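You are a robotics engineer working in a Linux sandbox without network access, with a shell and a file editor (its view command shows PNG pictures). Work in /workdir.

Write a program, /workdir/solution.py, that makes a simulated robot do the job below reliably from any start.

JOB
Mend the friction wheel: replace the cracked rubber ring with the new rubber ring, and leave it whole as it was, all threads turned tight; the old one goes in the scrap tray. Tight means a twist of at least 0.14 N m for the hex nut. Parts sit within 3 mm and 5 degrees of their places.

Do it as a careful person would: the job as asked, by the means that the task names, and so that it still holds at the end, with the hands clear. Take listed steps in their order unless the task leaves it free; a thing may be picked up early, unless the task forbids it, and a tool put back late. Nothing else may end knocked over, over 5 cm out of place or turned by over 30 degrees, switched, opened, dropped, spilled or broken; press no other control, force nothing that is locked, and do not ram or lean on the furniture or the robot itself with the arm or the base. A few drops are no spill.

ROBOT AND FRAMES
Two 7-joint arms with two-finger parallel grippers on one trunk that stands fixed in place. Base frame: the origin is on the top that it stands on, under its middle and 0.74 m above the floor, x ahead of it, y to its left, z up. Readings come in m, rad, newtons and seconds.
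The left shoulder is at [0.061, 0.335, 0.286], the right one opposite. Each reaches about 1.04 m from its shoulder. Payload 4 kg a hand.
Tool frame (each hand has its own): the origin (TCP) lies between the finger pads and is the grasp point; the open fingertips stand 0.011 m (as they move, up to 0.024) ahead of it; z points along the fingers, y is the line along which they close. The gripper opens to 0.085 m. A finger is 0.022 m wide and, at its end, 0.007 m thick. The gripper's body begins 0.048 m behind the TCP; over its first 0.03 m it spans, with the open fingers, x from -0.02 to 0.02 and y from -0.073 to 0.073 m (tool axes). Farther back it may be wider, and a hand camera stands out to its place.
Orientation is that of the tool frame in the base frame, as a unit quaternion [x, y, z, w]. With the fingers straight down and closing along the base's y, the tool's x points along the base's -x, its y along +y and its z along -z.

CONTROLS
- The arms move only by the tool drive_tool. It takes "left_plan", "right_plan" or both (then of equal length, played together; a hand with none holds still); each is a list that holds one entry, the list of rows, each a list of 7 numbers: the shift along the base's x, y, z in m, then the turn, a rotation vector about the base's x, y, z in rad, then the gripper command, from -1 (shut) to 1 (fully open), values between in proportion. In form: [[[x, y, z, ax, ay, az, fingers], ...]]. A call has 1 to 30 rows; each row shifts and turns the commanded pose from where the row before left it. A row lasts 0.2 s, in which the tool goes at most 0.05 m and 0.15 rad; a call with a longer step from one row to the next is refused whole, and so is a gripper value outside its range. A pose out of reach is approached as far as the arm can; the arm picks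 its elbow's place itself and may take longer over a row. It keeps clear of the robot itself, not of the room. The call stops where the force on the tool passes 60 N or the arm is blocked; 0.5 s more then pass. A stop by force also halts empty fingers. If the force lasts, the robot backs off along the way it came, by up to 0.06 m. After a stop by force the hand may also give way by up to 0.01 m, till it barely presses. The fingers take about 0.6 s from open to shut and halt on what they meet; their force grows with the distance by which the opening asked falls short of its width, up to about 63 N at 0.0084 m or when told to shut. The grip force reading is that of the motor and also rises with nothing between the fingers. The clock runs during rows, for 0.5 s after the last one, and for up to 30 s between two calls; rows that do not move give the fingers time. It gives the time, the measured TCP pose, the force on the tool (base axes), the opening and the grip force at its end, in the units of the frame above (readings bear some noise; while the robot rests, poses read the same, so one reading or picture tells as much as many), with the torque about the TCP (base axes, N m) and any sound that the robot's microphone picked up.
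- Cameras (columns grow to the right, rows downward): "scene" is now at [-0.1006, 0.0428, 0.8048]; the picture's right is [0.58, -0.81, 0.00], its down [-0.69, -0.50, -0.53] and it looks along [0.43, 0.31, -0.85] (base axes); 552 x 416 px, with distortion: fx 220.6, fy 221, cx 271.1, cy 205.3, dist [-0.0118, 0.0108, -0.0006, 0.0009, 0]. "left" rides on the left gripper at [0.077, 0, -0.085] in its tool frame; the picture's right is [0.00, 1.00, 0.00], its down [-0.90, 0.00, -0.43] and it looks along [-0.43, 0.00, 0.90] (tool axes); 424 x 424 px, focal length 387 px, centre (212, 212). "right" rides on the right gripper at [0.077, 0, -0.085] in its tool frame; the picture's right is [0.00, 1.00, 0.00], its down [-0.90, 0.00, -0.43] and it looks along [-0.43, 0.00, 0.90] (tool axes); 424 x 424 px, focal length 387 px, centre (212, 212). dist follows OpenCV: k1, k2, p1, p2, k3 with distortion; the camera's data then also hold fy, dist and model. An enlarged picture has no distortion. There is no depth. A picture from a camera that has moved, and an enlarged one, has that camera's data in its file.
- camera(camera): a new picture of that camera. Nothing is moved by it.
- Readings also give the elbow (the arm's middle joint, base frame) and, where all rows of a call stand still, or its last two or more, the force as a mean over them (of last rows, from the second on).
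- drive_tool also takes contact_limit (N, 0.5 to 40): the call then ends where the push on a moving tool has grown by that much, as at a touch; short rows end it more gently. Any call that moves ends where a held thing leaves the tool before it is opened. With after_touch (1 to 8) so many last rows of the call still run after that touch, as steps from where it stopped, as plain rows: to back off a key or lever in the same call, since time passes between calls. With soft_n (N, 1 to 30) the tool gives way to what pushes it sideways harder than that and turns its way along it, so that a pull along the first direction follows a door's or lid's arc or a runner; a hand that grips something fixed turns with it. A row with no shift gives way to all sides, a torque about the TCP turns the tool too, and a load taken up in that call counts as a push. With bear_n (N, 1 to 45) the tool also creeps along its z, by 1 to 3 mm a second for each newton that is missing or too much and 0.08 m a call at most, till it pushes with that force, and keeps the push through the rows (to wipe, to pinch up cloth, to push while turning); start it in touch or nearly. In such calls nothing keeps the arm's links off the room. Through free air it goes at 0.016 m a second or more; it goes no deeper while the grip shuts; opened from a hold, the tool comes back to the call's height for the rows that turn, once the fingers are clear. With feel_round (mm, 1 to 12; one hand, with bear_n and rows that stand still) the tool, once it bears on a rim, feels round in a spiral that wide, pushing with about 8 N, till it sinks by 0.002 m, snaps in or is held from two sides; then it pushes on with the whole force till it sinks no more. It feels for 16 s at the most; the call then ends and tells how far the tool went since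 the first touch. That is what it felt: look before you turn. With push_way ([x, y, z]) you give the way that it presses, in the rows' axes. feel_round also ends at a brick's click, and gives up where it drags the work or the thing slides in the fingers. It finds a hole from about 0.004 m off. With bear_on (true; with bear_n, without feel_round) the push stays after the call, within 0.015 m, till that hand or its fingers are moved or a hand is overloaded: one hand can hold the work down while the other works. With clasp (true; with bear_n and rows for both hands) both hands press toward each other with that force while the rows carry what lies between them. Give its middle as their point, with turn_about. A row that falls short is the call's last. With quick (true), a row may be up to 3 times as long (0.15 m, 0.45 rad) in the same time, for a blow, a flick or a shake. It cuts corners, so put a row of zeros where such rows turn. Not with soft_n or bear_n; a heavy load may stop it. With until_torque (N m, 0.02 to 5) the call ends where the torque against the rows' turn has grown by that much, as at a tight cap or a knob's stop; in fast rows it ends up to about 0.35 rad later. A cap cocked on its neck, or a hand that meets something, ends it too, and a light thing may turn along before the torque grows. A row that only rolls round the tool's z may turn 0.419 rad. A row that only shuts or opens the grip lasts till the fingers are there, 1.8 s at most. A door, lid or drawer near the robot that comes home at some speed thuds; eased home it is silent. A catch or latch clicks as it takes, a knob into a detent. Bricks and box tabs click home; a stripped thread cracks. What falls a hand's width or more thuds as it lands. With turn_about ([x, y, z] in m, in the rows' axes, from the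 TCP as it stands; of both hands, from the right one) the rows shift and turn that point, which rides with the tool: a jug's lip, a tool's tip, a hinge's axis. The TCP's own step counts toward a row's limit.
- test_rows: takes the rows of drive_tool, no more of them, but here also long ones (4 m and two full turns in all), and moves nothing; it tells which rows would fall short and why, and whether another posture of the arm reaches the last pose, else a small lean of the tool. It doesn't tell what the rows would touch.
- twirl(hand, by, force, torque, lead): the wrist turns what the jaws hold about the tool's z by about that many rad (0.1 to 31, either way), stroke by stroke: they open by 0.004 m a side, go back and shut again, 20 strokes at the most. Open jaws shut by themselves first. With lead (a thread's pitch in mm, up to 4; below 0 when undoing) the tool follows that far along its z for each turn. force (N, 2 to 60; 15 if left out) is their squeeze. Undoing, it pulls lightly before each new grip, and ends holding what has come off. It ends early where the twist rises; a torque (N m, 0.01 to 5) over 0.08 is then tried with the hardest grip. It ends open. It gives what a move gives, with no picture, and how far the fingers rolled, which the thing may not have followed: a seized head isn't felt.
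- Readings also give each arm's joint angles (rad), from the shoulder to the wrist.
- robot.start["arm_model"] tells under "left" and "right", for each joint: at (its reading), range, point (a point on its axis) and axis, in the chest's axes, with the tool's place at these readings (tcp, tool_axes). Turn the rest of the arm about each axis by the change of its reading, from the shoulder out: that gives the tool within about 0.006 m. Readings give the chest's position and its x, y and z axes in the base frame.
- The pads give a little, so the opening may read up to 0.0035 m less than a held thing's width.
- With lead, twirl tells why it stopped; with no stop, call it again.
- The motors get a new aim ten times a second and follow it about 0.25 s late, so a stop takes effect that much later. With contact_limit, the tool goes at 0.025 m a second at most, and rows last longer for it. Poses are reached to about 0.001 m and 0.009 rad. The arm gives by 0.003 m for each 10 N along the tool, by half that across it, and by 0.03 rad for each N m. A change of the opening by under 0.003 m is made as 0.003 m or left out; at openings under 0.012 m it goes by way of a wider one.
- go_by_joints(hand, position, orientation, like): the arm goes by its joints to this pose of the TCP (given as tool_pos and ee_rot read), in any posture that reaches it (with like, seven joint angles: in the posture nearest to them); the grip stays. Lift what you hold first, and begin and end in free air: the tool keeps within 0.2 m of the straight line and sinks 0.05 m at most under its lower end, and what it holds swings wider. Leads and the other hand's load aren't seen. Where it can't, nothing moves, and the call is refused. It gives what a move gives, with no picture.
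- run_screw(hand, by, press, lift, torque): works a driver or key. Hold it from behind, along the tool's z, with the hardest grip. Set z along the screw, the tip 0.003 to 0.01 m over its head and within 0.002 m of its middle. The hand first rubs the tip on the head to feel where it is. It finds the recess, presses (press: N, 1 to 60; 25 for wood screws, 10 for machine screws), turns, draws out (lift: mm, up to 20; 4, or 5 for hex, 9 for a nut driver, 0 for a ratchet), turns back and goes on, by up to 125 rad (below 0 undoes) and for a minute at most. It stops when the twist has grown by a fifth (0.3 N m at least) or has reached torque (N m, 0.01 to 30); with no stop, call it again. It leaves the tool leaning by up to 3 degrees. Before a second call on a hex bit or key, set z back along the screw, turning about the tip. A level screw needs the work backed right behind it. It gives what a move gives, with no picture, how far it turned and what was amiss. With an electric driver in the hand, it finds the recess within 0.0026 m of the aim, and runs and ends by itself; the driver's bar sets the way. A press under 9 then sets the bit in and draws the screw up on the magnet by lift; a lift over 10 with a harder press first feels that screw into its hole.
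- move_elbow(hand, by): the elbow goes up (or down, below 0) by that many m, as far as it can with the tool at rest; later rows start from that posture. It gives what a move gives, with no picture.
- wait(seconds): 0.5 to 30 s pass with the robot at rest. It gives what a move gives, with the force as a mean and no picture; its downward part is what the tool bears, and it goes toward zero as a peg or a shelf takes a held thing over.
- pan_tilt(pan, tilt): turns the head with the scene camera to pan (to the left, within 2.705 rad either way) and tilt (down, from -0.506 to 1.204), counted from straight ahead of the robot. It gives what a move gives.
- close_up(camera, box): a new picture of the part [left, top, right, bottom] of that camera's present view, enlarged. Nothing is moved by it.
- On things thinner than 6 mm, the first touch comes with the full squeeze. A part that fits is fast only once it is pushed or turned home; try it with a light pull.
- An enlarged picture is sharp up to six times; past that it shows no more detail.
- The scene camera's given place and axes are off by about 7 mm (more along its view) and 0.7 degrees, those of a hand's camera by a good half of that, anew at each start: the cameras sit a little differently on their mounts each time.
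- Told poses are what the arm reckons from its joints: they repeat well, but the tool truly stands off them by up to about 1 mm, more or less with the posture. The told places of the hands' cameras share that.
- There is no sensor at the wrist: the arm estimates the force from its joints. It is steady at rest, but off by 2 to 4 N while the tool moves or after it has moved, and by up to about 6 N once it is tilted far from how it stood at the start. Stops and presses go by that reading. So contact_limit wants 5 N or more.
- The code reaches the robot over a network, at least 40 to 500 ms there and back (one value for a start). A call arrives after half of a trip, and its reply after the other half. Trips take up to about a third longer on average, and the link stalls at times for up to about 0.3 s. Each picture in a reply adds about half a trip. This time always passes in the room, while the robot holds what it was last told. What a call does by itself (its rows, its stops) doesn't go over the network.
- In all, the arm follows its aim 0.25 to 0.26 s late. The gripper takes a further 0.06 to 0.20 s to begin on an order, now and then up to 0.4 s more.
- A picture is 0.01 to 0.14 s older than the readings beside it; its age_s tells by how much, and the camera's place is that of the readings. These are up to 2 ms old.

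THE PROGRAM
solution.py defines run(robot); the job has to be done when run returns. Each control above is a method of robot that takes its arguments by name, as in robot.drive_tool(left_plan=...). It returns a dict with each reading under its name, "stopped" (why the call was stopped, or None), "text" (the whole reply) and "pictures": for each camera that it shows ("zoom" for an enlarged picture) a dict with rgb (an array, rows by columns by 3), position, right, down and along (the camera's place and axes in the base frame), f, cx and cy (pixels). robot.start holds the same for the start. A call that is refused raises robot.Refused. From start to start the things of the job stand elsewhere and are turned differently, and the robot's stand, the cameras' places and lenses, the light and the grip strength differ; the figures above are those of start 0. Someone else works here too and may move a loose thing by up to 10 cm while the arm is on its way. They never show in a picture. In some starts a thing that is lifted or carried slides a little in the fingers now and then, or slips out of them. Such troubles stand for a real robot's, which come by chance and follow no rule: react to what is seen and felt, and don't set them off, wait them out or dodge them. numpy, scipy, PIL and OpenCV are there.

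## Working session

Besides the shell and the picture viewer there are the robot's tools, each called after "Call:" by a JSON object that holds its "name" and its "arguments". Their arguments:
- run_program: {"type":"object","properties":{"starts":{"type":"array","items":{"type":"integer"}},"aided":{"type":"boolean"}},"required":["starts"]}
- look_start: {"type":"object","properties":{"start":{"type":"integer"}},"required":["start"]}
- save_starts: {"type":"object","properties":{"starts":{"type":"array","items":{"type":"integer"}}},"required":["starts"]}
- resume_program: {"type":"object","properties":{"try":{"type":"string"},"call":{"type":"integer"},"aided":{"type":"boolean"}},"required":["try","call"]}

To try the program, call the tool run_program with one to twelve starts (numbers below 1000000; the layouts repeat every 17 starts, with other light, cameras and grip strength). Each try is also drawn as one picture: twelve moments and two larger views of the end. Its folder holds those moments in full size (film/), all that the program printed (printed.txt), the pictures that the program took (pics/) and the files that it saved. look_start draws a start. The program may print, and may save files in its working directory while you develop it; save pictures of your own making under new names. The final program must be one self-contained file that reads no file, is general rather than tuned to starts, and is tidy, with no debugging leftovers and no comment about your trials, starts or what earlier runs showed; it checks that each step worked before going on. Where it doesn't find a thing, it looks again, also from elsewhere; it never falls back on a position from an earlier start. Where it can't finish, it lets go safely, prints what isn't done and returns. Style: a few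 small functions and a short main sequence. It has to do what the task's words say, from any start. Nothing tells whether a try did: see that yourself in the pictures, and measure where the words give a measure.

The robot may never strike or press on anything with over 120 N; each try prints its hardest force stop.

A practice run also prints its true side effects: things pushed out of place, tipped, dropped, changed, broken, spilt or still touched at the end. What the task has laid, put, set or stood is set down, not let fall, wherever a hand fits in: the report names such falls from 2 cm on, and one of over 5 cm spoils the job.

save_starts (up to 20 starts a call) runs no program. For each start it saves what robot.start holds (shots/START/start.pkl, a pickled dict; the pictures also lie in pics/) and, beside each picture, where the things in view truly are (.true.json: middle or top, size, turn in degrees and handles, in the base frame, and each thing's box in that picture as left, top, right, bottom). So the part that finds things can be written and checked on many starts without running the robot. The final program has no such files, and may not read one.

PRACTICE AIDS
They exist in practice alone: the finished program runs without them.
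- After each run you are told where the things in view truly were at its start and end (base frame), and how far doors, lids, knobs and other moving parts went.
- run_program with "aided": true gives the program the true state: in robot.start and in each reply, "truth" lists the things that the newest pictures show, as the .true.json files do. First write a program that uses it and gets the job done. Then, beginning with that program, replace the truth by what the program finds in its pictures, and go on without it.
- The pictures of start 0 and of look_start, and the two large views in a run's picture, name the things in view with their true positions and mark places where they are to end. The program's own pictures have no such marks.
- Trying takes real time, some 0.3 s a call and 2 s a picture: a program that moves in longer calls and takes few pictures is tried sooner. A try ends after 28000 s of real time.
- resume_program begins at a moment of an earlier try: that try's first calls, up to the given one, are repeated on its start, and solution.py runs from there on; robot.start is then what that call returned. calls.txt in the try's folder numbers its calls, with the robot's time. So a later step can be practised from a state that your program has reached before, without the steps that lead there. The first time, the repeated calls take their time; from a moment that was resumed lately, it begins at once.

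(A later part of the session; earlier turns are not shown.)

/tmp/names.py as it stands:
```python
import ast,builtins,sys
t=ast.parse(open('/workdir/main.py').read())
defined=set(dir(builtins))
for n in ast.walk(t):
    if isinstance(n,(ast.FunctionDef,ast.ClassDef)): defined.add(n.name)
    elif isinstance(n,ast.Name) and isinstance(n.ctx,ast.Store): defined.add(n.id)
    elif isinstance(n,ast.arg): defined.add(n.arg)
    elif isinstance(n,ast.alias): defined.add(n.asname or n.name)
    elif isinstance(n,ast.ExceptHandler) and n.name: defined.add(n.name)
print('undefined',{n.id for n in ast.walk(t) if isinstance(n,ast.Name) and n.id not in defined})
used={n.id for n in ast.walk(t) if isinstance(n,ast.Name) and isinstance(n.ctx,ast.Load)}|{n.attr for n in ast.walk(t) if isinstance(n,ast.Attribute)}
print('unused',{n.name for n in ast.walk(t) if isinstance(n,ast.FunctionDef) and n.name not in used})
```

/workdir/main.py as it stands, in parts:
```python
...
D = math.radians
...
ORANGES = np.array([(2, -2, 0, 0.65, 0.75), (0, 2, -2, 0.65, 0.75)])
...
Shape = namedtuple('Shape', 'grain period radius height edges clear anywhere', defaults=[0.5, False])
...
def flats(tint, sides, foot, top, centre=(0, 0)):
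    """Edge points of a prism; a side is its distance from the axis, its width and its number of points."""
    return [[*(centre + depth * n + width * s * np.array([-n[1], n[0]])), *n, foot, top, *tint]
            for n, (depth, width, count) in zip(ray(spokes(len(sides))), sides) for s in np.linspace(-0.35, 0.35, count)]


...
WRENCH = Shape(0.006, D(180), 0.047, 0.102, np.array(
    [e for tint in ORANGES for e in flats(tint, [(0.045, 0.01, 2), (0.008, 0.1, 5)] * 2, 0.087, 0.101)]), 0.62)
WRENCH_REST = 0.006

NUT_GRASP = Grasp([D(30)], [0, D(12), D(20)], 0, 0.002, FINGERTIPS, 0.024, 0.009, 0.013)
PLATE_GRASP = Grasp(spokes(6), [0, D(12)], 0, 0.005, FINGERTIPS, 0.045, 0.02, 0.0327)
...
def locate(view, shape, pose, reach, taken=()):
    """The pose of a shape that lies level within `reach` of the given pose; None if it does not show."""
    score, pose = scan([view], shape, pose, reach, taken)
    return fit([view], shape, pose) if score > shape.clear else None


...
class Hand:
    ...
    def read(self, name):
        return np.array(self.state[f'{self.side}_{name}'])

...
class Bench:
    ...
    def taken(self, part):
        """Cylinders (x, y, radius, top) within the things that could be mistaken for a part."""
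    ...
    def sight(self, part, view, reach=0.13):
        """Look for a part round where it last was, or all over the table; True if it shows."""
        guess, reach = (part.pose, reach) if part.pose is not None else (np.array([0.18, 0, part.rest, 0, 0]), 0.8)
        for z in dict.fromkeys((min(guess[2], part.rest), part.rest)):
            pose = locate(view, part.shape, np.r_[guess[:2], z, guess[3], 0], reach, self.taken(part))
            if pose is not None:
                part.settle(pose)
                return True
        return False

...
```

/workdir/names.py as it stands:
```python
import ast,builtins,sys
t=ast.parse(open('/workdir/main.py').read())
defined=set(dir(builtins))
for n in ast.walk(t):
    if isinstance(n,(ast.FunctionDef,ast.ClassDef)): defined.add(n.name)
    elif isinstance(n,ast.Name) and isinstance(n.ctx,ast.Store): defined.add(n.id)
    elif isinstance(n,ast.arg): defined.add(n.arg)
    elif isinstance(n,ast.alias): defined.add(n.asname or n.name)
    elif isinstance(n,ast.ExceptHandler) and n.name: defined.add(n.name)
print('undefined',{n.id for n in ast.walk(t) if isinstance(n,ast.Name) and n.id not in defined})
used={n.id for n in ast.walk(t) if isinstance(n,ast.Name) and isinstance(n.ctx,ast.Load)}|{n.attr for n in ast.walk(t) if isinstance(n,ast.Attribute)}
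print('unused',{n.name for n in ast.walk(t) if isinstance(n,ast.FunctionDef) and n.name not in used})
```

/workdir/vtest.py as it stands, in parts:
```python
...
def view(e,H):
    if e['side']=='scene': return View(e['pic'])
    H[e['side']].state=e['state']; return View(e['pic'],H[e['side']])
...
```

```bash
cd /workdir; sed -n 780,1280p main.py
```

```text
            return self.park(hand)

    def find(self, *parts):
        """Look where the first part last was, with the head's camera, and from station to station; those not found."""
        middle = self.wheel.pose if self.wheel.pose is not None else np.zeros(2)
        last = [at(p.pose, 0.03) for p in parts[:1] if p.pose is not None]
        stations = [at((x, middle[1] + y), 0.03) for x in (0.12, 0.3) for y in np.linspace(-0.36, 0.36, 5)]
        for point in [*last, None, *sorted(stations, key=lambda p: gap(p, (*last, self.near.home.point)[0]))]:
            view = self.scene() if point is None else self.look_at(self.hands[int(point[1] < 0)], point, spokes(12), 0.18)
            parts = [p for p in parts if not (view and (view.hand or p.shape is not NUT) and self.sight(p, view, 0.6))]
            if not parts:
                break
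        return parts

    def look_round(self, point, distance):
        """Two views of a point from different sides, by one hand; none if neither hand gets them."""
        point = np.minimum(point, (0.38, 1, 1))
        for hand in self.far, self.near:
            views = []
            for side in (-50, 50, 0, 120):
                yaws = hand.ahead(point) + np.radians([side, side - 10, side + 10])
                views += filter(None, [self.look_at(hand, point, yaws, distance)])
                if len(views) == 2:
                    return views
        return []

    def hints(self, part, spot):
        """(pose, lie) of what looks like a part from afar: level on the table in one view, or fallen in both."""
        views, start = self.look_round(at(spot, 0.02), 0.15 + part.shape.radius), np.r_[spot[:2], part.rest, 0, 0]
        if views:
            score, pose = max((scan([view], part.shape, start, 0.13, self.taken(part)) for view in views), key=lambda s: s[0])
            if score > 0.62:
                yield pose, part.lies[0]
            spare, pose, lie = locate_fallen(views, part.lies, start, 0.11, self.taken(part))
            if spare > -0.13:
                yield pose, lie

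    def examine(self, part, spot):
        """Look for a part round a spot, however it may lie, and make sure from close by; True if it shows."""
        for pose, lie in self.hints(part, spot):
            views = self.look_round(pose[:3], 0.07 + max(lie.shape.radius, lie.shape.height))
            if not views:
                continue
            spare, pose, lie = locate_fallen(views, part.lies, pose, 0.006 + part.shape.radius, self.taken(part))
            if spare > 0:
                upright = lie is part.lies[0] and pose[2] + abs(pose[4]) * part.shape.radius < 0.004
                if not (upright and part in (self.plate, self.wrench) and self.sight(part, views[0], 0.25)):
                    part.settle(pose, lie)
                return True
        return False

    def search(self, part):
        """Find a lost part: round where it last was, then all over the table. One that was seated may still be."""
        fallen = part.lies and part.pose is not None
        spots = [part.pose[:2] + offset for offset in [(0, 0), *0.12 * ray(spokes(6))]] if fallen else []
        for _ in range(2):
            if any(self.examine(part, spot) for spot in spots if 0 < spot[0] < 0.44):
                return
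            if not self.find(part) and (not fallen or self.examine(part, part.pose)):
                return
        if not part.seated:
            raise Failure(f'the {part.name} is not to be found')
        part.lost = False

    def calibrate(self, hand):
        """Look at the wheel from several sides: that gives its pose and the camera's mount for this arm."""
        views, pose = [], self.wheel.pose
        for offset, distance in ((-60, 0.09), (-20, 0.12), (20, 0.09), (60, 0.12), (0, 0.08), (90, 0.09), (-90, 0.09)):
            view = len(views) < 4 and self.look_at(hand, at(pose, NUT_SEAT), [self.near.ahead(pose[:3]) + D(offset)], distance)
            found = locate(view, WHEEL, pose, 0.05) if view else None
            if found is not None:
                views, pose = views + [view], found
        if len(views) < 2:
            raise Trouble(f'the {hand.side} hand cannot get a good look at the wheel')
        hand.wheel = self.wheel.pose = fit(views, WHEEL, pose, (0.02, 0.02, 0.0003, 1, 0), (0.004,) * 3 + (0.007,) * 3)
        hand.mount = views[0].mount

    def draw_aside(self, side):
        """Give the arms their roles for a wheel that far to the left, and take them to where they wait."""
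        self.use(None)
        self.near, self.far = self.hands if side > 0 else self.hands[::-1]
        for hand, azimuth, reach in ((self.near, D(30) + 2.4 * abs(side), 0.36), (self.far, 0, 0.29)):
            first, hand.home = not hand.home, Stance(at(hand.shoulder[:2] + reach * ray(hand.sign * azimuth), 0.17), 0, 0)
            if first:
                hand.go(dict(point=np.minimum(hand.point, (0.34, 1, 1))), dict(point=at(hand.home.point, hand.point[2]), yaw=0))
            self.park(hand)

    def survey(self):
        """Find everything."""
        scenes = [View(self.robot.start['pictures']['scene'])]
        self.draw_aside(self.wheel.pose[1] if self.sight(self.wheel, scenes[0]) else 0.0)
        scenes.append(self.scene())
        if not self.sight(self.wheel, scenes[1], 0.6):
            self.search(self.wheel)
        seen = self.wheel.pose
        self.draw_aside(seen[1])
        for hand in self.far, self.near:
            self.calibrate(hand)
        for scene in scenes:
            scene.position = scene.position + at(self.wheel.pose - seen, 0)
        hidden = [p for p in (self.tray, self.new_ring, self.wrench) if not any(self.sight(p, scene) for scene in scenes)]
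        for part in hidden and self.find(*hidden):
            self.search(part)
        cells, room = bare_table(scenes)
        self.table = cells, np.maximum(room, 0.1 - np.linalg.norm(cells - self.new_ring.pose[:3], axis=1))

    def find_seats(self):
        """Set out the wheel's seats as the arm that works on them sees them."""
        centre, angle = self.far.wheel[:2], self.far.wheel[3]
        self.plate.seat = Place(at(centre, PLATE_SEAT), [angle])
        between_studs = [a + d for a in spokes(3, angle + D(60)) for d in (0, D(-15), D(15))]
        self.old_ring.seat = self.new_ring.seat = Place(at(centre, RING_SEAT), between_studs)
        for nut, azimuth in zip(self.nuts, spokes(3, angle)):
            nut.seat = Place(at(centre + STUD_CIRCLE * ray(azimuth), THREAD_START), spokes(2, azimuth), D(-60))
        for part in (self.plate, self.old_ring, *self.nuts):
            part.sit()

    def centre_seats(self):
        """The studs, found by touch, give the wheel's middle better than the camera does."""
        for part in (self.plate, self.old_ring):
            part.seat.point[:2] = np.mean([nut.seat.point[:2] for nut in self.nuts], axis=0)

    def spots(self, part, hands):
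        """Free places on the table that the given hands reach, the nearest to the wheel first."""
        cells, room = self.table
        things = self.obstacles(part)
        aside = np.linalg.norm(cells[:, None, :2] - things[:, :2], axis=2) - things[:, 2] - np.where(things[:, 3] > 0.07, 0.08, 0)
        free = (np.minimum(room - 0.02, aside.min(axis=1) - 0.025) > part.shape.radius) & (room > 0.045) & (cells[:, 0] > 0.14)
        cost = np.linalg.norm(cells - self.wheel.pose[:3], axis=1)
        for hand in self.hands:
            reach = np.linalg.norm(cells[:, :2] - hand.shoulder[:2], axis=1)
            free &= (0.18 < reach) & (reach < (0.67 if hand in hands else 2))
            cost += 3 * np.maximum(0.3 - reach, 0) * (hand in hands)
        return [Place(cell, spokes(12)) for cell in cells[free][np.argsort(cost[free])[:12:2]]]

    # ------------------------------------------------------------ handling things

    def risk(self, part, stance):
        """How likely the fingers are to snag: where they did before or, for a fallen part, on the wheel, hub or studs."""
        alike = [snag for snag in self.snags if abs(wrap(snag.yaw - stance.yaw, D(180))) < D(25)]
        total = sum(max(7 - gap(snag.of(FINGERTIPS), stance.of(FINGERTIPS)) / 0.002, 0) for snag in alike)
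        pins = [(self.plate.seat.point, 0.063, RING_SEAT), (self.plate.seat.point, 0.016, WHEEL.height),
                *((nut.seat.point, 0.0075 if nut.seated else 0.004, NUT_TOP) for nut in self.nuts)]
        tips = stance.of(FINGERTIPS + [(x, y * (part.grasp.opening / 2 + 0.0035), 0) for x in (-0.008, 0, 0.008) for y in (-1, 1)])
        overlaps = [radius + 0.005 - gap(tip, axis) for tip in tips for axis, radius, top in pins if tip[2] < top and part.lie]
        return total + max([0, *overlaps]) / 0.0003

    def ways_to_take(self, hand, part, origin, places):
        """(cost, turn, lean, pick, put) for the ways of taking a part from its origin to one of the places."""
        grasp = part.grasp
        for lean, turn, shift in product(grasp.leans, grasp.turns, grasp.shifts):
            turn, carried = turn + D(180) * (lean < 0), lean - math.copysign(grasp.pitch, lean)
            rise = grasp.rise + (0.011 * abs(math.sin(lean)) if grasp.pad[2] else 0)
            tip = grasp.pad - attitude(0, lean).inv().apply(at(grasp.wall * ray(-turn) + (shift, 0), rise))
            picks = easiest((strain + self.risk(part, stance), stance, place)
                            for strain, stance, place in self.stances(hand, [origin], turn, lean, tip))
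            for pick, put in product(picks[:4], self.stances(hand, places, turn, carried, tip)[:4]):
                yield pick[0] + put[0] + abs(shift) / 0.02, turn, carried, pick, put

    def choose_grip(self, hand, part, places, origin=None):
        """(turn, lean, stance) of the easiest grip with which the hand can also set the part on one of the places."""
        reachable = {}
        for _, turn, lean, pick, put in easiest(self.ways_to_take(hand, part, origin or part.place(), places))[:60]:
            self.use(hand).sync()
            above = pick[1].by(FINGERTIPS)
            legs = [*self.way(hand, hand.stance.by(FINGERTIPS), above), above._asdict(), dict(yaw=above.yaw + pick[2].swing)]
            if id(pick) not in reachable:
                reachable[id(pick)] = hand.can(*legs)
            onward = [*self.way(hand, pick[1], put[1])[::2], put[1].raised(0.05)._asdict(), *put[1].trial(put[2].swing)]
            if reachable[id(pick)] and hand.can(*legs[::2], above._asdict(), *onward):
                return turn, lean, pick[1]
        return None

    def hover(self, hand, stance, width):
        hand.sync()
        hand.go(*self.way(hand, hand.stance.by(FINGERTIPS), stance.by(FINGERTIPS).raised(0.04)), dict(width=width), HOLD)

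    def stand_at(self, hand, part, place, width):
        """Hover over a part that is to be worked on where it is; the grip for that."""
        grip = self.choose_grip(hand, part, [place], place)
        if not grip:
            raise Trouble(f'the {part.name} is out of reach')
        self.hover(hand, grip[2], width)
        return grip

    def pinch(self, hand, part, stance):
        """Come down round the part and close on it. One that fell is taken deeper, as its height is less sure."""
        doubt = 0.002 if part.lie else 0
        if hand.lower(stance, 4 * doubt) < 0.003 + doubt:
            hand.go(dict(point=hand.point + UP * doubt, width=part.grasp.squeeze), HOLD, HOLD)
        if not hand.grips(part.grasp):
            self.snags.append(stance)
            raise Trouble(f'the grip on the {part.name} failed')
        hand.sync()

    def take(self, hand, part, turn, lean, stance):
        """Look at the part from above, grip it and lift it; False if it turns out to lie elsewhere."""
        before = part.pose
        self.hover(hand, stance, part.grasp.opening)
        if part.seated:
            stance = part.loosen(hand, stance)
        elif not part.lie:
            part.lost = not self.sight(part, hand.look())
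            change = (part.pose - before)[:4] * (1, 1, 1, bool(part.shape.period))
            if part.lost or np.linalg.norm(change[:3]) > 0.012 or abs(change[3]) > D(25):
                return False
            stance = stance._replace(point=part.pose[:3], yaw=stance.yaw + change[3])
        self.pinch(hand, part, stance)
        tip = hand.rot.inv().apply(stance.point - hand.pos)
        tip[1] = stance.tip[1]
        if part.seated:
            part.detach(hand, stance)
        if part is self.wrench and self.stand.pose is None:
            self.stand.pose = part.pose * (1, 1, 0, 1, 0)
        hand.held, hand.grip, part.seated = part, (turn, lean, tip), False
        if not hand.lift(0.03):
            raise Trouble(f'the {part.name} is stuck')
        return True

    def put(self, hand, places, slack=0.004):
        """Carry the held part to one of the places and lower it until it touches; how high over the place it stays."""
        part = hand.held
        spread = 0.25 if part.grasp.pitch else max(0.06, part.grasp.wall + 0.045, part.shape.radius + 0.01)
        hand.aimed = self.visit(hand, self.stances(hand, places, *hand.grip), spread)
        if hand.aimed is None:
            raise Trouble(f'the {hand.side} arm reaches no place for the {part.name}')
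        left = hand.lower(hand.aimed, slack)
        if not hand.holds():
            raise Trouble(f'the {part.name} has left the hand')
        return left

    def release(self, hand):
        part = hand.held
        hand.let_go(part.grasp.opening)
        part.settle(np.r_[hand.aimed.point, hand.aimed.yaw - hand.grip[0], 0])

    def set_aside(self, hand, hands):
        """Set the held part on the table, where the given hands reach it, and see how it lies."""
        part, spots = hand.held, self.spots(hand.held, hands)
        toppled = bool(part.lie) and part.lie.shape is not part.lies[0].shape
        if self.put(hand, spots, slack=0.012) > 0.02:
            hand.lift(0.03)
            self.put(hand, [s for s in spots if gap(s.point, hand.aimed.point) > 0.03], slack=0.012)
        self.release(hand)
        part.lost = toppled or not self.sight(part, hand.look())

    def nudge(self, hand, nut):
        """Draw a nut out of a tight spot, under the shut fingertips, toward the nearest open place."""
        (cells, room), seat = self.table, self.old_ring.seat
        between_studs = seat.point[:2] + STUD_CIRCLE * ray(np.array(seat.angles[::3]))
        goals = between_studs if nut.pose[2] > 0.02 else [*cells[room > 0.065], self.tray.pose]
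        way = at(0.025 * ray(bearing(min(goals, key=lambda goal: gap(goal, nut.pose))[:2] - nut.pose[:2])), 0)
        nut.lie, self.snags = nut.lie._replace(grasp=NUDGE), []
        stance = self.stand_at(hand, nut, nut.place(), 0)[2]
        pressed = stance.point + UP * (hand.lower(stance, 0.006) - 0.002)
        hand.go(dict(point=pressed), HOLD, dict(point=pressed + way), HOLD, step=0.005, contact_limit=25)
        hand.let_go(NUT_GRASP.opening)
        nut.lost = True

    def recover(self, part, mishap):
        """Set the part down if the hand still holds it; else let go, and give it up as lost unless it is likely to be seated."""
        hand = self.busy
        hand.sync()
        if hand.held and hand.holds() and hand.lift(0.02):
            return self.set_aside(hand, [hand])
        if hand.held:
            part.pose = np.r_[hand.stance.of(hand.grip[2])[:2], 0, hand.yaw - hand.grip[0], 0]
        part.lost = not (part.seated and isinstance(mishap, Stopped))
        hand.let_go(hand.read('gripper_width') + 0.008)

    def persist(self, part, attempt):
        """Repeat an attempt with a part until it returns True, recovering from mishaps in between."""
        mishap = None
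        for _ in range(TRIES):
            try:
                if mishap:
                    self.recover(part, mishap)
                mishap = None
                for lost in [p for p in self.parts if p.lost]:
                    self.search(lost)
                if attempt():
                    return
            except Trouble as trouble:
                print('Trying again:', trouble)
                mishap = trouble
        raise Failure(f'the work on the {part.name} keeps going wrong')

    def bring(self, part, hands, places, arrive):
        """Have one of the hands take a part to one of its places, by way of the table where need be."""
        def attempt():
            if part in self.nuts and part.lie and any(gap(snag.point, part.pose) < 0.012 for snag in self.snags):
                return self.nudge(self.far, part)
            plans = [(h, True) for h in hands if not part.lie or part.lie.whole] + [(self.far, False), (self.near, False)]
            for hand, direct in plans:
                grip = self.choose_grip(hand, part, places() if direct else self.spots(part, [hand, *hands]))
                if grip:
                    break
            else:
                return part.out_of_reach()
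            if self.take(hand, part, *grip) and direct and arrive(hand):
                return True
            if hand.held:
                hand.lift(0.02)
                self.set_aside(hand, [hand] if direct else [hand, *hands])
                part.lost |= direct and part in self.nuts
        self.persist(part, attempt)

    def withdraw(self):
        """Set down whatever is still held, right where it is, and draw the arm back."""
        hand = self.busy
        if hand:
            hand.sync()
            if hand.held:
                hand.lower(hand.stance._replace(point=at(hand.point, 0)))
            hand.let_go(hand.read('gripper_width') + 0.008)
            self.park(hand)


# ---------------------------------------------------------------- the steps

def nut_place(hand, k):
    stud = hand.wheel[:2] + STUD_CIRCLE * ray(hand.wheel[3] + k * D(120))
    return Place(at(stud, NUT_TOP), spokes(18), D(100))


def break_loose(bench, hand, k):
    """Turn the socket on a nut until it drops over it, and on from there; False if it does not drop, or slips off."""
    def turn_to(angle):
        hand.go(dict(yaw=start.yaw + angle), HOLD, turn=0.07, **PRESS)
        hand.sync()
        return hand.point[2] > NUT_SEAT - 0.003 and hand.grips(WRENCH_GRASP)

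    left = bench.put(hand, [nut_place(hand, k)])
    start = hand.aimed
    for feel in (False, True) if left < 0.0035 else ():
        if feel:
            hand.lower(start, slack=0.004)
            hand.feel_round(start, 3)
        if not turn_to(D(65)):
            break
        if hand.point[2] < NUT_TOP + left - 0.004 or not hand.lift(0.014):
            return turn_to(D(100)) and hand.lift(0.02)
    return False


def loosen_nuts(bench, nuts):
    """Break nuts loose with the wrench, and stand it in its stand again, turned as it was.

    After a miss the stand sets it upright for a new grip. A nut that is missed three times may be loose already.
    """
    stand, tight = bench.stand, [bench.nuts.index(nut) for nut in nuts for _ in range(3)]

    def in_stand():
        return [Place(at(stand.pose, WRENCH_REST), spokes(2, stand.pose[3]))]

    def places():
        return [nut_place(bench.near, tight[0])] if tight else in_stand()

    def arrive(hand):
        while tight and break_loose(bench, hand, k := tight.pop(0)):
            tight[:] = [other for other in tight if other != k]
        left = bench.put(hand, in_stand())
        if 0.022 < left < 0.06:
            left = hand.feel_round(hand.aimed, 10)
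        stand.lost = not -0.003 < left <= 0.022
        if not stand.lost:
            bench.release(hand)
        return not (stand.lost or tight)
    try:
        bench.bring(bench.wrench, [bench.near, bench.far], places, arrive)
    except Failure as failure:
        if tight:
            raise
        print('The wrench is not back in its stand:', failure)
        bench.wrench.lost = stand.lost = False
        bench.withdraw()


def lay_aside(bench, part):
    def arrive(hand):
        bench.set_aside(hand, [hand])
        return True
    bench.bring(part, [bench.far], lambda: bench.spots(part, [bench.far]), arrive)


def take_off(bench, nut):
    """Unscrew a nut and lay it aside; if it proves to be still tight, use the wrench on it again."""
    for _ in range(3):
        with suppress(Seized):
            return lay_aside(bench, nut)
        loosen_nuts(bench, [nut])
    lay_aside(bench, nut)


def scrap(bench, ring):
    tray = bench.tray

    def places():
        return [Place(at(tray.pose, 0.004), spokes(4, tray.pose[3] + D(a))) for a in (45, 25, 65)]

    def arrive(hand):
        tray.lost = not -0.003 < bench.put(hand, places()) < 0.018
        if not tray.lost:
            bench.release(hand)
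            tray.lost = ring.lost = locate(hand.look(), SCRAP_RING, ring.pose, 0.03) is None
        return not tray.lost
    tray.lost = True
    bench.bring(ring, [bench.far, bench.near], places, arrive)


def fit_ring(bench, ring):
    """Lay the ring on the wheel and centre it: each pinch of its wall draws it into place along one line."""
    def arrive(hand):
        if bench.put(hand, [ring.seat]) > 0.02:
            return False
        bench.release(hand)
        ring.sit()
        angles = ring.seat.angles
        for _ in range(3):
            turn, _, stance = bench.stand_at(bench.far, ring, ring.seat._replace(angles=angles), 0.04)
            bench.pinch(bench.far, ring, stance)
            bench.far.let_go(0.04)
            angles = [a for a in ring.seat.angles if abs(math.cos(a + turn - stance.yaw)) < 0.3]
        return True
    bench.bring(ring, [bench.far, bench.near], lambda: [ring.seat], arrive)


def install(bench, part):
    def arrive(hand):
        if not part.attach(hand, bench.put(hand, [part.seat])):
            return False
        bench.release(hand)
        part.sit()
        return True
    bench.bring(part, [bench.far], lambda: [part.seat], arrive)


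def tighten(bench, nut):
    def attempt():
        if not nut.seated:
            install(bench, nut)
        nut.tighten(bench.far, bench.stand_at(bench.far, nut, nut.seat, NUT_GRASP.opening)[2])
        bench.far.let_go(NUT_GRASP.opening)
        return True
    bench.persist(nut, attempt)


def find_the_things(bench):
    bench.survey()
    bench.find_seats()


def take_the_wheel_apart(bench):
    loosen_nuts(bench, bench.nuts)
    for nut in bench.nuts:
        take_off(bench, nut)
    bench.centre_seats()
    lay_aside(bench, bench.plate)


def change_the_ring(bench):
    scrap(bench, bench.old_ring)
    fit_ring(bench, bench.new_ring)


def put_the_wheel_together(bench):
    for part in (bench.plate, *bench.nuts):
        install(bench, part)


def tighten_the_nuts(bench):
    for nut in bench.nuts:
        tighten(bench, nut)


def run(robot):
    bench = Bench(robot)
    todo = [find_the_things, take_the_wheel_apart, change_the_ring, put_the_wheel_together, tighten_the_nuts]
    try:
        while todo:
            todo[0](bench)
            todo.pop(0)
        print('The wheel is mended.')
    except (Trouble, Failure) as trouble:
        print(f'Giving up, as {trouble}. Not done:', ', '.join(step.__name__.replace('_', ' ') for step in todo))
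    try:
        bench.withdraw()
    except Trouble as trouble:
        print('The arm is not drawn back:', trouble)
```

```bash
cd /workdir; cat wt2.py; cat mk.sh; cat wr.py; cat wsum.sh; diff main_v9.py main.py; ls runs | tail -30
```

```text
from sights import *
import sys, pickle
def mk(t, ends=2): return M.WRENCH._replace(edges=np.array(M.flats(np.r_[t, 0.65, 0.75], [(0.045, 0.01, ends), (0.008, 0.1, 5)] * 2, 0.087, 0.101)))
def an(sh, **k): return sh._replace(anywhere=True, **k)
S = dict(two=M.WRENCH, any=an(mk((1, 0, -1))), any3=an(mk((1, 0, -1), 3)), g4=an(mk((1, 0, -1)), grain=0.004), g43=an(mk((1, 0, -1), 3), grain=0.004))
def pic(f):
    j = json.load(open(f[:-4] + '.json')); p = {a: (np.array(v) if isinstance(v, list) else v) for a, v in j.items()}; p['rgb'] = np.array(Image.open(f).convert('RGB')); return p
if sys.argv[1] == 'scene':
    for d in sorted(glob.glob('runs/059_*') + glob.glob('runs/055_*')):
        L = open(d + '/log.txt').read()
        m = re.findall(r'<< sight\s+wrench\s+(?:[\d.]+\s+)?-> True \[(.*)\]', L); true = np.array(m[1].split(), float)
        f = [f for f in sorted(glob.glob(d + '/pics/*scene.png')) if '000_' not in f][0]; v = M.View(pic(f)); line = d[5:]
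        for n, sh in S.items():
            a = M.scan([v], sh, true, 0.03)[0]; b = M.scan([v], sh, np.array([0.18, 0, 0.006, 0, 0]), 0.8, [(*true[:2], 0.06, 0)])[0]
            line += ' | %s %.2f %.2f' % (n, a, b)
        print(line, flush=True)
else:
    rows = []
    for pat in sys.argv[1:]:
        for f, v, old in cases(pat, 'wrench'):
            if old is None or abs(old[2]) > 0.007: continue
            out = [M.scan([v], sh, np.r_[old[:4], 0] + (0.002, 0.002, 0, 0, 0), 0.1) for sh in S.values()]
            if out[0][0] < 0.55: continue
            ps = [M.fit([v], sh, o[1]) for sh, o in zip(S.values(), out)]
            d = [M.gap(p, ps[0]) for p in ps]; rows.append([o[0] for o in out])
            if max(d) > 0.001 or min(rows[-1]) < 0.66: print(f, np.round(rows[-1], 2), np.round(d, 4))
    print(len(rows), np.percentile(rows, [0, 5, 50], axis=0))
#!/bin/bash
# practice build: main.py + optional patch files + logging
cat main.py "$@" debug.py > solution.py && python3 -m py_compile solution.py; wc -l main.py


def take_the_wheel_apart(bench):
    loosen_nuts(bench, bench.nuts)
    raise Failure('ENOUGH')
for d in runs/$1_*; do echo -n "$(basename $d) "; awk '/>> take/{printf " TAKE "} />> break_loose/{f=1; printf "n%s:", $4} /<< put/{printf "%s%s ", (f?"":"S"), $NF; f=0} /<< break_loose/{printf "%s| ", substr($NF,1,1)} />> set_aside/{printf "ASIDE "} /^>> search/{printf "search(%s) ", $4} />> bring/&&b++{exit} END{print ""}' $d/log.txt; done
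487,491c487,492
<     def straighten(self):
<         """Bring the elbow back over the line from shoulder to hand."""
<         ahead = self.ahead(self.pos)
<         like = [-self.sign * ahead, 0.4, 0, 1.6, 0, 1.2, -self.sign * (self.yaw - ahead)]
<         if np.abs(self.read('joint angles') - like)[[0, 2]].max() > 0.7:
---
>     def straighten(self, stance):
>         """Go to a stance by the joints, with the elbow over the line from shoulder to hand, unless the arm stands so."""
>         pos, rot = stance.of(np.zeros(3)), attitude(stance.yaw, stance.lean)
>         ahead = self.ahead(pos)
>         like = [-self.sign * ahead, 0.4, 0, 1.6, 0, 1.2, -self.sign * (stance.yaw - ahead)]
>         if gap(pos, self.pos) > 0.01 or np.abs(self.read('joint angles') - like)[[0, 2]].max() > 0.7:
493,494c494,496
<                 self.state = self.robot.go_by_joints(hand=self.side, position=self.pos.tolist(),
<                                                      orientation=self.rot.as_quat().tolist(), like=like)
---
>                 self.state = self.robot.go_by_joints(hand=self.side, position=pos.tolist(),
>                                                      orientation=rot.as_quat().tolist(), like=like)
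>                 self.yaw = stance.yaw
496c498
<                 print('The elbow stays where it is:', refusal)
---
>                 print('The arm stays as it is:', refusal)
732,733c734,736
<             hand.go(*self.way(hand, hand.stance, hand.home), dict(width=OPEN), HOLD)
<             hand.straighten()
---
>             with suppress(Stopped):
>                 hand.go(*self.way(hand, hand.stance, hand.home), dict(width=OPEN), HOLD)
>             hand.straighten(hand.home)
1103c1106,1111
<     """Turn the socket on a nut until it drops over it, and on from there; False if it does not drop."""
---
>     """Turn the socket on a nut until it drops over it, and on from there; False if it does not drop, or slips off."""
>     def turn_to(angle):
>         hand.go(dict(yaw=start.yaw + angle), HOLD, turn=0.07, **PRESS)
>         hand.sync()
>         return hand.point[2] > NUT_SEAT - 0.003 and hand.grips(WRENCH_GRASP)
> 
1110,1111c1118,1119
<         hand.go(dict(yaw=start.yaw + D(65)), HOLD, turn=0.07, **PRESS)
<         hand.sync()
---
>         if not turn_to(D(65)):
>             break
1113,1114c1121
<             hand.go(dict(yaw=start.yaw + D(100)), HOLD, turn=0.07, **PRESS)
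<             return hand.lift(0.02)
---
>             return turn_to(D(100)) and hand.lift(0.02)
1119,1120c1126,1133
<     """Break nuts loose with the wrench, and stand it in its stand again, turned as it was."""
<     stand, tight = bench.stand, [bench.nuts.index(nut) for nut in nuts]
---
>     """Break nuts loose with the wrench, and stand it in its stand again, turned as it was.
> 
>     After a miss the stand sets it upright for a new grip. A nut that is missed three times may be loose already.
>     """
>     stand, tight = bench.stand, [bench.nuts.index(nut) for nut in nuts for _ in range(3)]
> 
>     def in_stand():
>         return [Place(at(stand.pose, WRENCH_REST), spokes(2, stand.pose[3]))]
1123c1136
<         return [nut_place(bench.near, tight[0]) if tight else Place(at(stand.pose, WRENCH_REST), spokes(2, stand.pose[3]))]
---
>         return [nut_place(bench.near, tight[0])] if tight else in_stand()
1126,1130c1139,1141
<         while tight:
<             if not break_loose(bench, hand, tight[0]):
<                 return False
<             tight.pop(0)
<         left = bench.put(hand, places())
---
>         while tight and break_loose(bench, hand, k := tight.pop(0)):
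>             tight[:] = [other for other in tight if other != k]
>         left = bench.put(hand, in_stand())
1136c1147
<         return not stand.lost
---
>         return not (stand.lost or tight)
064_start327
065_start318
065_start325
065_start327
065_start337
065_start349
065_start352
065_start354
065_start356
066_start349
067_start318
067_start325
067_start327
067_start329
067_start337
067_start340
067_start342
067_start349
067_start352
067_start353
067_start354
067_start356
068_start325
068_start327
068_start329
068_start337
068_start349
068_start353
068_start354
068_start356
```

```bash
cd /workdir; cat debug.py; cat held.py; cat hp.py; head -c 6000 runs/068_start325/printed.txt; ls runs/068_start325
```

```text
# ======== practice logging (not part of the final program)
import builtins as _b, traceback as _tb, time as _time, pickle as _pk
np.set_printoptions(precision=4, suppress=True, linewidth=220)
_log = open('log.txt', 'w')
def log(*a): _b.print(*a, file=_log, flush=True)
def print(*a):
    log('PRINT', *a); _b.print(*[str(x)[:160] for x in a])
_T = {}; _views = []; _clock = [0]
class _Spy:
    def __init__(s, robot): s._r = robot; s.start = robot.start; s.Refused = robot.Refused; s.n = 0; s.tests = 0
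    def __getattr__(s, name):
        def call(**k):
            try: r = _maybe_slip(s, name, k) or getattr(s._r, name)(**k)
            except s.Refused as e:
                log('   REFUSED', name, str(e)[:200]); raise
            s.n += 1
            if name == 'test_rows':
                s.tests += 1
                if 'fall short' in r['text']: log('   test:', r['text'][r['text'].find('fall short'):][:130])
            elif name == 'camera':
                log(f'   #{s.n} camera', k['camera'], *[(t['name'][:7], t.get('centre'), t['yaw'], t.get('tilt')) for t in r.get('truth', []) if t['name'] not in ('scrap', 'leaflet') and _T.get((t['name'], str(t.get('centre')))) != (t['yaw'], t.get('tilt'))])
                for t in r.get('truth', []): _seen.append(t)
                for t in r.get('truth', []): _T[t['name'], str(t.get('centre'))] = (t['yaw'], t.get('tilt'))
            else:
                side = k.get('hand') or ('left' if 'left_plan' in k else 'right'); H = _H[side]; _clock[0] = r['clock']
                R = Rot.from_quat(r[side + '_ee_rot']); y, l, _ = R.as_euler('ZYX', degrees=True)
                opts = ' '.join(f'{a}={b}' for a, b in k.items() if a in ('contact_limit', 'bear_n', 'feel_round', 'quick'))
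                snd = [x for x in r['text'].split('\n') if 'sound' in x.lower() or 'heard' in x.lower()]
                log(f"   #{s.n} {name[:5]} {side[0]} t={r['clock']:.0f} tip", np.array(r[side + '_tool_pos']) + R.apply(H.tip), f"y{y:.0f} l{l:.0f} w{r[side + '_gripper_width']:.4f} g{r[side + '_grasp_force']:.0f} F",
                    np.round(r[side + '_force']).astype(int), 'q', np.round(r[side + '_joint angles'], 1)[[0, 1, 2, 6]], opts, (r['stopped'] or '')[:70], *snd)
            return r
        return call
_H = {}
def _short(x):
    if isinstance(x, Part): return x.name
    if isinstance(x, Hand): return x.side
    if isinstance(x, Stance): return f'{x.point} y{math.degrees(x.yaw):.0f} l{math.degrees(x.lean):.0f}'
    if isinstance(x, tuple): return '(' + ' '.join(_short(y) for y in x) + ')'
    if isinstance(x, float): return f'{x:.4f}'
    if isinstance(x, (bool, int, np.bool_, np.ndarray, type(None))): return str(x)
    return ''
def _wrap(owner, name, enter=False):
    f = getattr(owner, name) if owner else globals()[name]
    def g(*a, **k):
        if enter: log(f'>> {name}', *[_short(x) for x in a], f't={_clock[0]:.0f}')
        r = f(*a, **k)
        extra = [a[1].pose] if name == 'sight' and r else [a[1].wheel, a[1].mount * 1000] if name == 'calibrate' else []
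        log(f'<< {name}', *[_short(x) for x in a], '->', _short(r), *extra)
        return r
    setattr(owner, name, g) if owner else globals().__setitem__(name, g)
for _n in ('sight', 'calibrate', 'choose_grip', 'put', 'release'): _wrap(Bench, _n)
for _n in ('find', 'take', 'set_aside', 'search', 'bring', 'park', 'recover'): _wrap(Bench, _n, True)
for _n in ('detach', 'attach', 'spin'): _wrap(Nut, _n, True)
_wrap(Nut, 'feel_top'); _wrap(Part, 'attach', True)
_fa = Nut.feel_axis
def _fa2(s, hand, stance):
    b = s.seat.point.copy(); _fa(s, hand, stance); log('<< feel_axis', b, '->', s.seat.point)
Nut.feel_axis = _fa2
_tg = Nut.tighten
def _tg2(s, hand, stance):
    _tg(s, hand, stance)
Nut.tighten = _tg2
_wrap(None, 'break_loose', True)
_hi = Hand.__init__
def _hinit(s, robot, side): _H[side] = s; _hi(s, robot, side)
Hand.__init__ = _hinit
_run = run
def run(robot):
    spy = _Spy(robot)
    try: _run(spy)
    except Exception as e:
        log(_tb.format_exc()); _b.print('CRASH', repr(e)[:200])
    log('END t=%.0f calls %d tests %d' % (_clock[0], spy.n, spy.tests))
_wrap(Nut, 'tighten', True)
_sp = Bench.spots
def _sp2(s, part, hands):
    r = _sp(s, part, hands); log('<< spots', part.name, [h.side for h in hands], len(r), r[0].point if r else ''); return r
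Bench.spots = _sp2
_bt = bare_table
def bare_table(views):
    cells, room = _bt(views); _pk.dump((cells, room), open('table.pkl', 'wb')); return cells, room

_seen = []; _slip = {}; _rng = np.random.default_rng()
SLIP = globals().get('SLIP', {})
_tk = Bench.take
def _tk2(s, hand, part, *a):
    key = part.name.split()[-1]
    _slip.clear()
    if _rng.random() < SLIP.get(key, 0) and _count.get(part.name, 0) < SLIP.get('most', 2):
        _slip.update(hand=hand, rows=int(_rng.integers(9 if key == 'wrench' else 4, 26)), part=part)
    return _tk(s, hand, part, *a)
_count = {}
Bench.take = _tk2
def _maybe_slip(s, name, k):
    if name != 'drive_tool' or not _slip or _slip['hand'].held is None: return None
    key = _slip['hand'].side + '_plan'
    if key not in k or 'bear_n' in k or k.get('contact_limit') == 7:
        if k.get('contact_limit') == 7: _slip.clear()
        return None
    rows = k[key][0]; n = _slip['rows']
    if len(rows) <= n + 1:
        _slip['rows'] = max(0, n - len(rows)); return None
    g = rows[0][6]; w = float(_slip['hand'].read('gripper_width')) + 0.012
    n = min(n, 24)
    new = rows[:n] + [r[:6] + [2 * w / OPEN - 1] for r in rows[n:n + 2]] + [[0] * 6 + [2 * w / OPEN - 1]] * 2 + [[0] * 6 + [g]] * 2
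    r = s._r.drive_tool(**{key: [new]})
    r['stopped'] = 'INJECTED: the held thing left the tool'
    _count[_slip['part'].name] = _count.get(_slip['part'].name, 0) + 1; _slip.clear()
    return r
_lf = match; _nf = [0]
def match(views, lie, point, reach, taken):
    t0 = _time.process_time(); r = _lf(views, lie, point, reach, taken); _nf[0] += 1
    part = _cur[0]; word = {'cracked': 'cracked', 'new': 'new'}.get(part.name.split()[0], part.name.split()[-1])
    truth = [t for t in _seen[-24:] if word in t['name'] and 'centre' in t and 'stand' not in t['name']]
    truth = list({str(t['centre']): t for t in truth}.values())
    k = [i for i, l in enumerate(part.lies) if l is lie][0]
    log(f'FALLEN {_nf[0]} {part.name} lie{k} {"far" if reach > 0.1 else "close"} {r[0] + lie.shape.clear:.2f}', r[1][:3], np.round(np.degrees(r[1][3:])), f'{_time.process_time() - t0:.0f}s', [(t['centre'], t['yaw'], t['tilt']) for t in sorted(truth, key=lambda t: gap(t['centre'], r[1]))[:1]])
    if k == 0: _pk.dump(dict(name=part.name, point=point, reach=reach, taken=taken, truth=truth, views=[(v.picture, v.mount, np.isnan(v.image[..., 0])) for v in views]), open(f'fallen_{_nf[0]}.pkl', 'wb'))
    return r
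_cur = [None]; _se = Bench.search
def _se2(s, part):
    _cur[0] = part; return _se(s, part)
Bench.search = _se2
_wrap(Bench, 'nudge', True)
import pickle, sys, glob, numpy as np, cv2
from main import *
np.set_printoptions(precision=1, suppress=True, linewidth=200)
class H:
    def __init__(s, d): s.st = d['state']; s.mount = d['mount']
    def read(s, n): return np.array(s.st['right_' + n])
def samples():
    for f in sorted(glob.glob('runs/*/held_*.pkl'), key=lambda f: (f.split('/')[1], int(f.split('_')[-1][:-4]))):
        d = pickle.load(open(f, 'rb')); h = H(d)
        t = [t for t in d['truth'] if 'socket' in t['name']]
        if not t: continue
        t = t[0]
        pos, rot = h.read('tool_pos'), Rot.from_quat(h.read('ee_rot')); yaw, lean, _ = rot.as_euler('ZYX')
        nominal = np.r_[pos + rot.apply(d['grip'][2]), yaw, lean - d['grip'][1]]
        axis = np.array(t['handles'][0]) - t['centre']; pitch = D(t['tilt']) * np.sign(axis[:2] @ ray(yaw))
        mid = (np.array(t['handles'][0]) + t['centre']) / 2
        true = np.r_[mid - 0.0715 * Rot.from_euler('ZY', [yaw, pitch]).apply(UP), yaw, pitch]
        yield f, d, h, nominal, true
def local(p, ref):
    v = Rot.from_euler('Z', -ref[3]).apply(p[:3] - ref[:3]) * 1000
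    return np.r_[v, math.degrees(p[4] - ref[4])]
if __name__ == '__main__':
    ims = []
    for f, d, h, nominal, true in samples():
        print(f[5:], local(true, nominal), 'w %.4f' % h.read('gripper_width'))
        ims.append(cv2.resize(d['pic']['rgb'][40:, 130:300], None, fx=0.62, fy=0.62, interpolation=cv2.INTER_AREA))
    cv2.imwrite('/tmp/m.png', np.vstack([np.hstack(ims[i:i + 12]) for i in range(0, 48, 12)])[..., ::-1])


import pickle as _p2
_n2 = [0]; _lw = Hand.lower
def _lower(s, stance, slack=0.0):
    if s.held and s.held.name == 'wrench' and not s.held.lie:
        r = s.robot.camera(camera=s.side); _n2[0] += 1
        _p2.dump(dict(state={'right' + k[len(s.side):]: v for k, v in s.state.items() if k.startswith(s.side + '_')}, pic=r['pictures'][s.side], truth=r['truth'], mount=s.mount, grip=s.grip), open(f'held_{_n2[0]}.pkl', 'wb'))
    return _lw(s, stance, slack)
Hand.lower = _lower
Giving up, as ENOUGH. Not done: take the wheel apart, change the ring, put the wheel together, tighten the nuts
calls.txt
film
film.png
held_1.pkl
held_10.pkl
held_11.pkl
held_2.pkl
held_3.pkl
held_4.pkl
held_5.pkl
held_6.pkl
held_7.pkl
held_8.pkl
held_9.pkl
log.txt
pics
printed.txt
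solution.py
table.pkl
```

```bash
cd /workdir; python3 held.py | grep 068_start325; grep -n -E '>> take|<< put|break_loose|camera right|camera left|<< sight|<< release|PRINT' runs/068_start325/log.txt | cut -c1-260 | sed -n 14,80p
```

```text
068_start325/held_1.pkl [-3.8  0.4  1.1  0.3] w 0.0157
068_start325/held_2.pkl [-1.8 -0.3  0.2 -0.9] w 0.0157
068_start325/held_3.pkl [-4.7  0.3 -5.4  1. ] w 0.0160
068_start325/held_4.pkl [-4.9  0.2 -4.6  1.2] w 0.0160
068_start325/held_5.pkl [-3.6 -0.2 -4.2  1. ] w 0.0160
068_start325/held_6.pkl [-3.7 -0.1 -3.4  0.9] w 0.0160
068_start325/held_7.pkl [-5.2 -0.7 -4.5  2.1] w 0.0160
068_start325/held_8.pkl [-4.5 -0.3 -3.8  2.1] w 0.0160
068_start325/held_9.pkl [-2.3  0.8  0.1  0.2] w 0.0157
068_start325/held_10.pkl [-0.6 -0.1  0.2 -1.1] w 0.0157
068_start325/held_11.pkl [-1.7 -0.2  1.3 -0.1] w 0.0157
40:<< sight  wrench  -> True [ 0.0847 -0.1704  0.006  -1.2665  0.    ]
43:<< sight  new ring  0.6000 -> False
45:   #34 camera right ('auger g', [-0.229, -0.78, 0.463], 91.0, 0)
46:<< sight  new ring  0.6000 -> True [ 0.2484 -0.5118  0.     -0.0893  0.    ]
50:>> take  right wrench 3.1416 0.4363 [ 0.0847 -0.1704  0.006 ] y107 l25 t=66
53:   #39 camera right
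54:<< sight  wrench  -> True [ 0.0745 -0.1659  0.006  -1.244   0.    ]
59:>> break_loose  right 0 t=85
61:   #45 camera right ('socket ', [0.214, -0.345, 0.143], -60.0, 1)
63:<< put  right  -> 0.0000
66:   #49 camera right ('hex nut', [0.165, -0.32, 0.055], 91.0, 0) ('socket ', [0.214, -0.349, 0.123], 5.0, 1)
72:<< break_loose  right 0 -> True
73:>> break_loose  right 1 t=135
75:   #57 camera right ('hex nut', [0.217, -0.35, 0.055], 160.0, 0) ('socket ', [0.214, -0.285, 0.136], -40.0, 1)
80:<< put  right  -> 0.0058
81:<< break_loose  right 1 -> False
83:   #64 camera right ('socket ', [0.076, -0.169, 0.137], 109.0, 1)
88:<< put  right  -> 0.0058
90:<< release  right -> None
92:>> take  right wrench 3.1416 0.4363 [ 0.0745 -0.1659  0.006 ] y109 l25 t=163
94:   #73 camera right ('socket ', [0.075, -0.17, 0.057], 109.0, 0)
95:<< sight  wrench  -> True [ 0.0751 -0.168   0.006  -1.2344  0.    ]
100:>> break_loose  right 1 t=174
102:   #79 camera right ('socket ', [0.215, -0.286, 0.138], -40.0, 1)
107:<< put  right  -> 0.0046
108:<< break_loose  right 1 -> False
110:   #86 camera right ('socket ', [0.075, -0.169, 0.138], 109.0, 1)
115:<< put  right  -> 0.0047
117:<< release  right -> None
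119:>> take  right wrench 3.1416 0.4363 [ 0.0745 -0.1659  0.006 ] y109 l25 t=204
121:   #95 camera right ('socket ', [0.076, -0.169, 0.057], 109.0, 0)
122:<< sight  wrench  -> True [ 0.0758 -0.1677  0.006  -1.2402  0.    ]
127:>> break_loose  right 1 t=215
129:   #101 camera right ('socket ', [0.214, -0.287, 0.137], -40.0, 2)
134:<< put  right  -> 0.0055
135:<< break_loose  right 1 -> False
137:   #108 camera right ('socket ', [0.075, -0.169, 0.137], 108.0, 2)
142:<< put  right  -> 0.0056
144:<< release  right -> None
146:>> take  right wrench 3.1416 0.4363 [ 0.0745 -0.1659  0.006 ] y109 l25 t=245
148:   #117 camera right ('socket ', [0.076, -0.17, 0.057], 109.0, 0)
149:<< sight  wrench  -> True [ 0.0754 -0.1678  0.006  -1.2293  0.    ]
154:>> break_loose  right 2 t=256
156:   #123 camera right ('socket ', [0.163, -0.317, 0.142], -40.0, 1)
158:<< put  right  -> -0.0001
161:   #127 camera right ('socket ', [0.163, -0.319, 0.123], 25.0, 1)
167:<< break_loose  right 2 -> True
169:   #135 camera right ('hex nut', [0.165, -0.32, 0.055], -180.0, 0) ('socket ', [0.075, -0.168, 0.143], 109.0, 0)
171:<< put  right  -> -0.0001
173:<< release  right -> None
175:PRINT Giving up, as ENOUGH. Not done: take the wheel apart, change the ring, put the wheel together, tighten the nuts
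```

```bash
cd /workdir; cp main.py main_v10.py; python3 - <<'E'
s = open('main.py').read()
def rep(a, b):
    global s
    assert s.count(a) == 1, a
    s = s.replace(a, b)
rep("""flats(tint, [(0.045, 0.01, 2), (0.008, 0.1, 5)] * 2, 0.087, 0.101)]), 0.62)
""", """flats(tint, [(0.045, 0.01, 2), (0.008, 0.1, 5)] * 2, 0.087, 0.101)]), 0.62)
CLOSE_WRENCH = Shape(0.006, D(180), 0.047, 0.102, np.array(
    flats(ORANGES[0], [(0.045, 0.01, 3), (0.008, 0.1, 5)] * 2, 0.087, 0.101)), 0.5, True)
""")
rep("""        for z in dict.fromkeys((min(guess[2], part.rest), part.rest)):
            pose = locate(view, part.shape, np.r_[guess[:2], z, guess[3], 0], reach, self.taken(part))
""", """        shape = CLOSE_WRENCH if part is self.wrench and view.hand and reach < 0.3 else part.shape
        for z in dict.fromkeys((min(guess[2], part.rest), part.rest)):
            pose = locate(view, shape, np.r_[guess[:2], z, guess[3], 0], reach, self.taken(part))
""")
rep("for feel in (False, True) if left < 0.0035 else ():", "for feel in (False, True) if left < 0.008 else ():")
open('main.py', 'w').write(s)
E
python3 names.py; cat sights.py | head -40
```

```text
undefined set()
unused {'run', '__init__'}
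import re,glob,json,numpy as np,cv2,main as M
from PIL import Image
np.set_printoptions(precision=4,suppress=True,linewidth=200)
class H:
    def __init__(s,mount,pic,w):
        s.mount=mount; s.w=w
        r,d,a=[np.array(pic[k]) for k in('right','down','along')]
        y=r; z=-0.43*d+0.9*a; z/=np.linalg.norm(z); x=np.cross(y,z)
        R=M.Rot.from_matrix(np.c_[x,y,z]); s.q=R.as_quat(); s.p=np.array(pic['position'])-R.apply([0.077,0,-0.085])
    def read(s,k): return {'gripper_width':s.w,'tool_pos':s.p,'ee_rot':s.q}[k]
def cases(pattern,word):
    for d in sorted(glob.glob('runs/'+pattern)):
        pics=[f for f in sorted(glob.glob(d+'/pics/*.png'),key=lambda f:int(f.split('/')[-1].split('_')[0])) if '/000_' not in f]
        k=-1;mounts={};w={'left':.085,'right':.085}
        try: lines=open(d+'/log.txt').read().split('\n')
        except: continue
        for l in lines:
            m=re.search(r'#\d+ drive (\w) .* w(0\.\d+)',l)
            if m: w['left' if m[1]=='l' else 'right']=float(m[2])
            m=re.match(r'<< calibrate\s+(\w+).*\[(.*)\]\s*$',l)
            if m: mounts[m[1]]=np.array(m[2].split(),float)/1000
            if re.search(r'#\d+ camera',l): k+=1
            m=re.match(r'<< sight\s+(.*?)\s+(?:[\d.]+\s+)?-> (True|False)(?: \[(.*)\])?',l)
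            if m and word in m[1] and 0<=k<len(pics):
                f=pics[k]; side=f[:-4].split('_')[-1]
                if side=='scene': continue
                j=json.load(open(f[:-4]+'.json')); p={a:(np.array(v) if isinstance(v,list) else v) for a,v in j.items()}; p['rgb']=np.array(Image.open(f).convert('RGB'))
                yield f,M.View(p,H(mounts.get(side,np.zeros(6)),p,w[side])),(np.array(m[3].split(),float) if m[3] else None)
```

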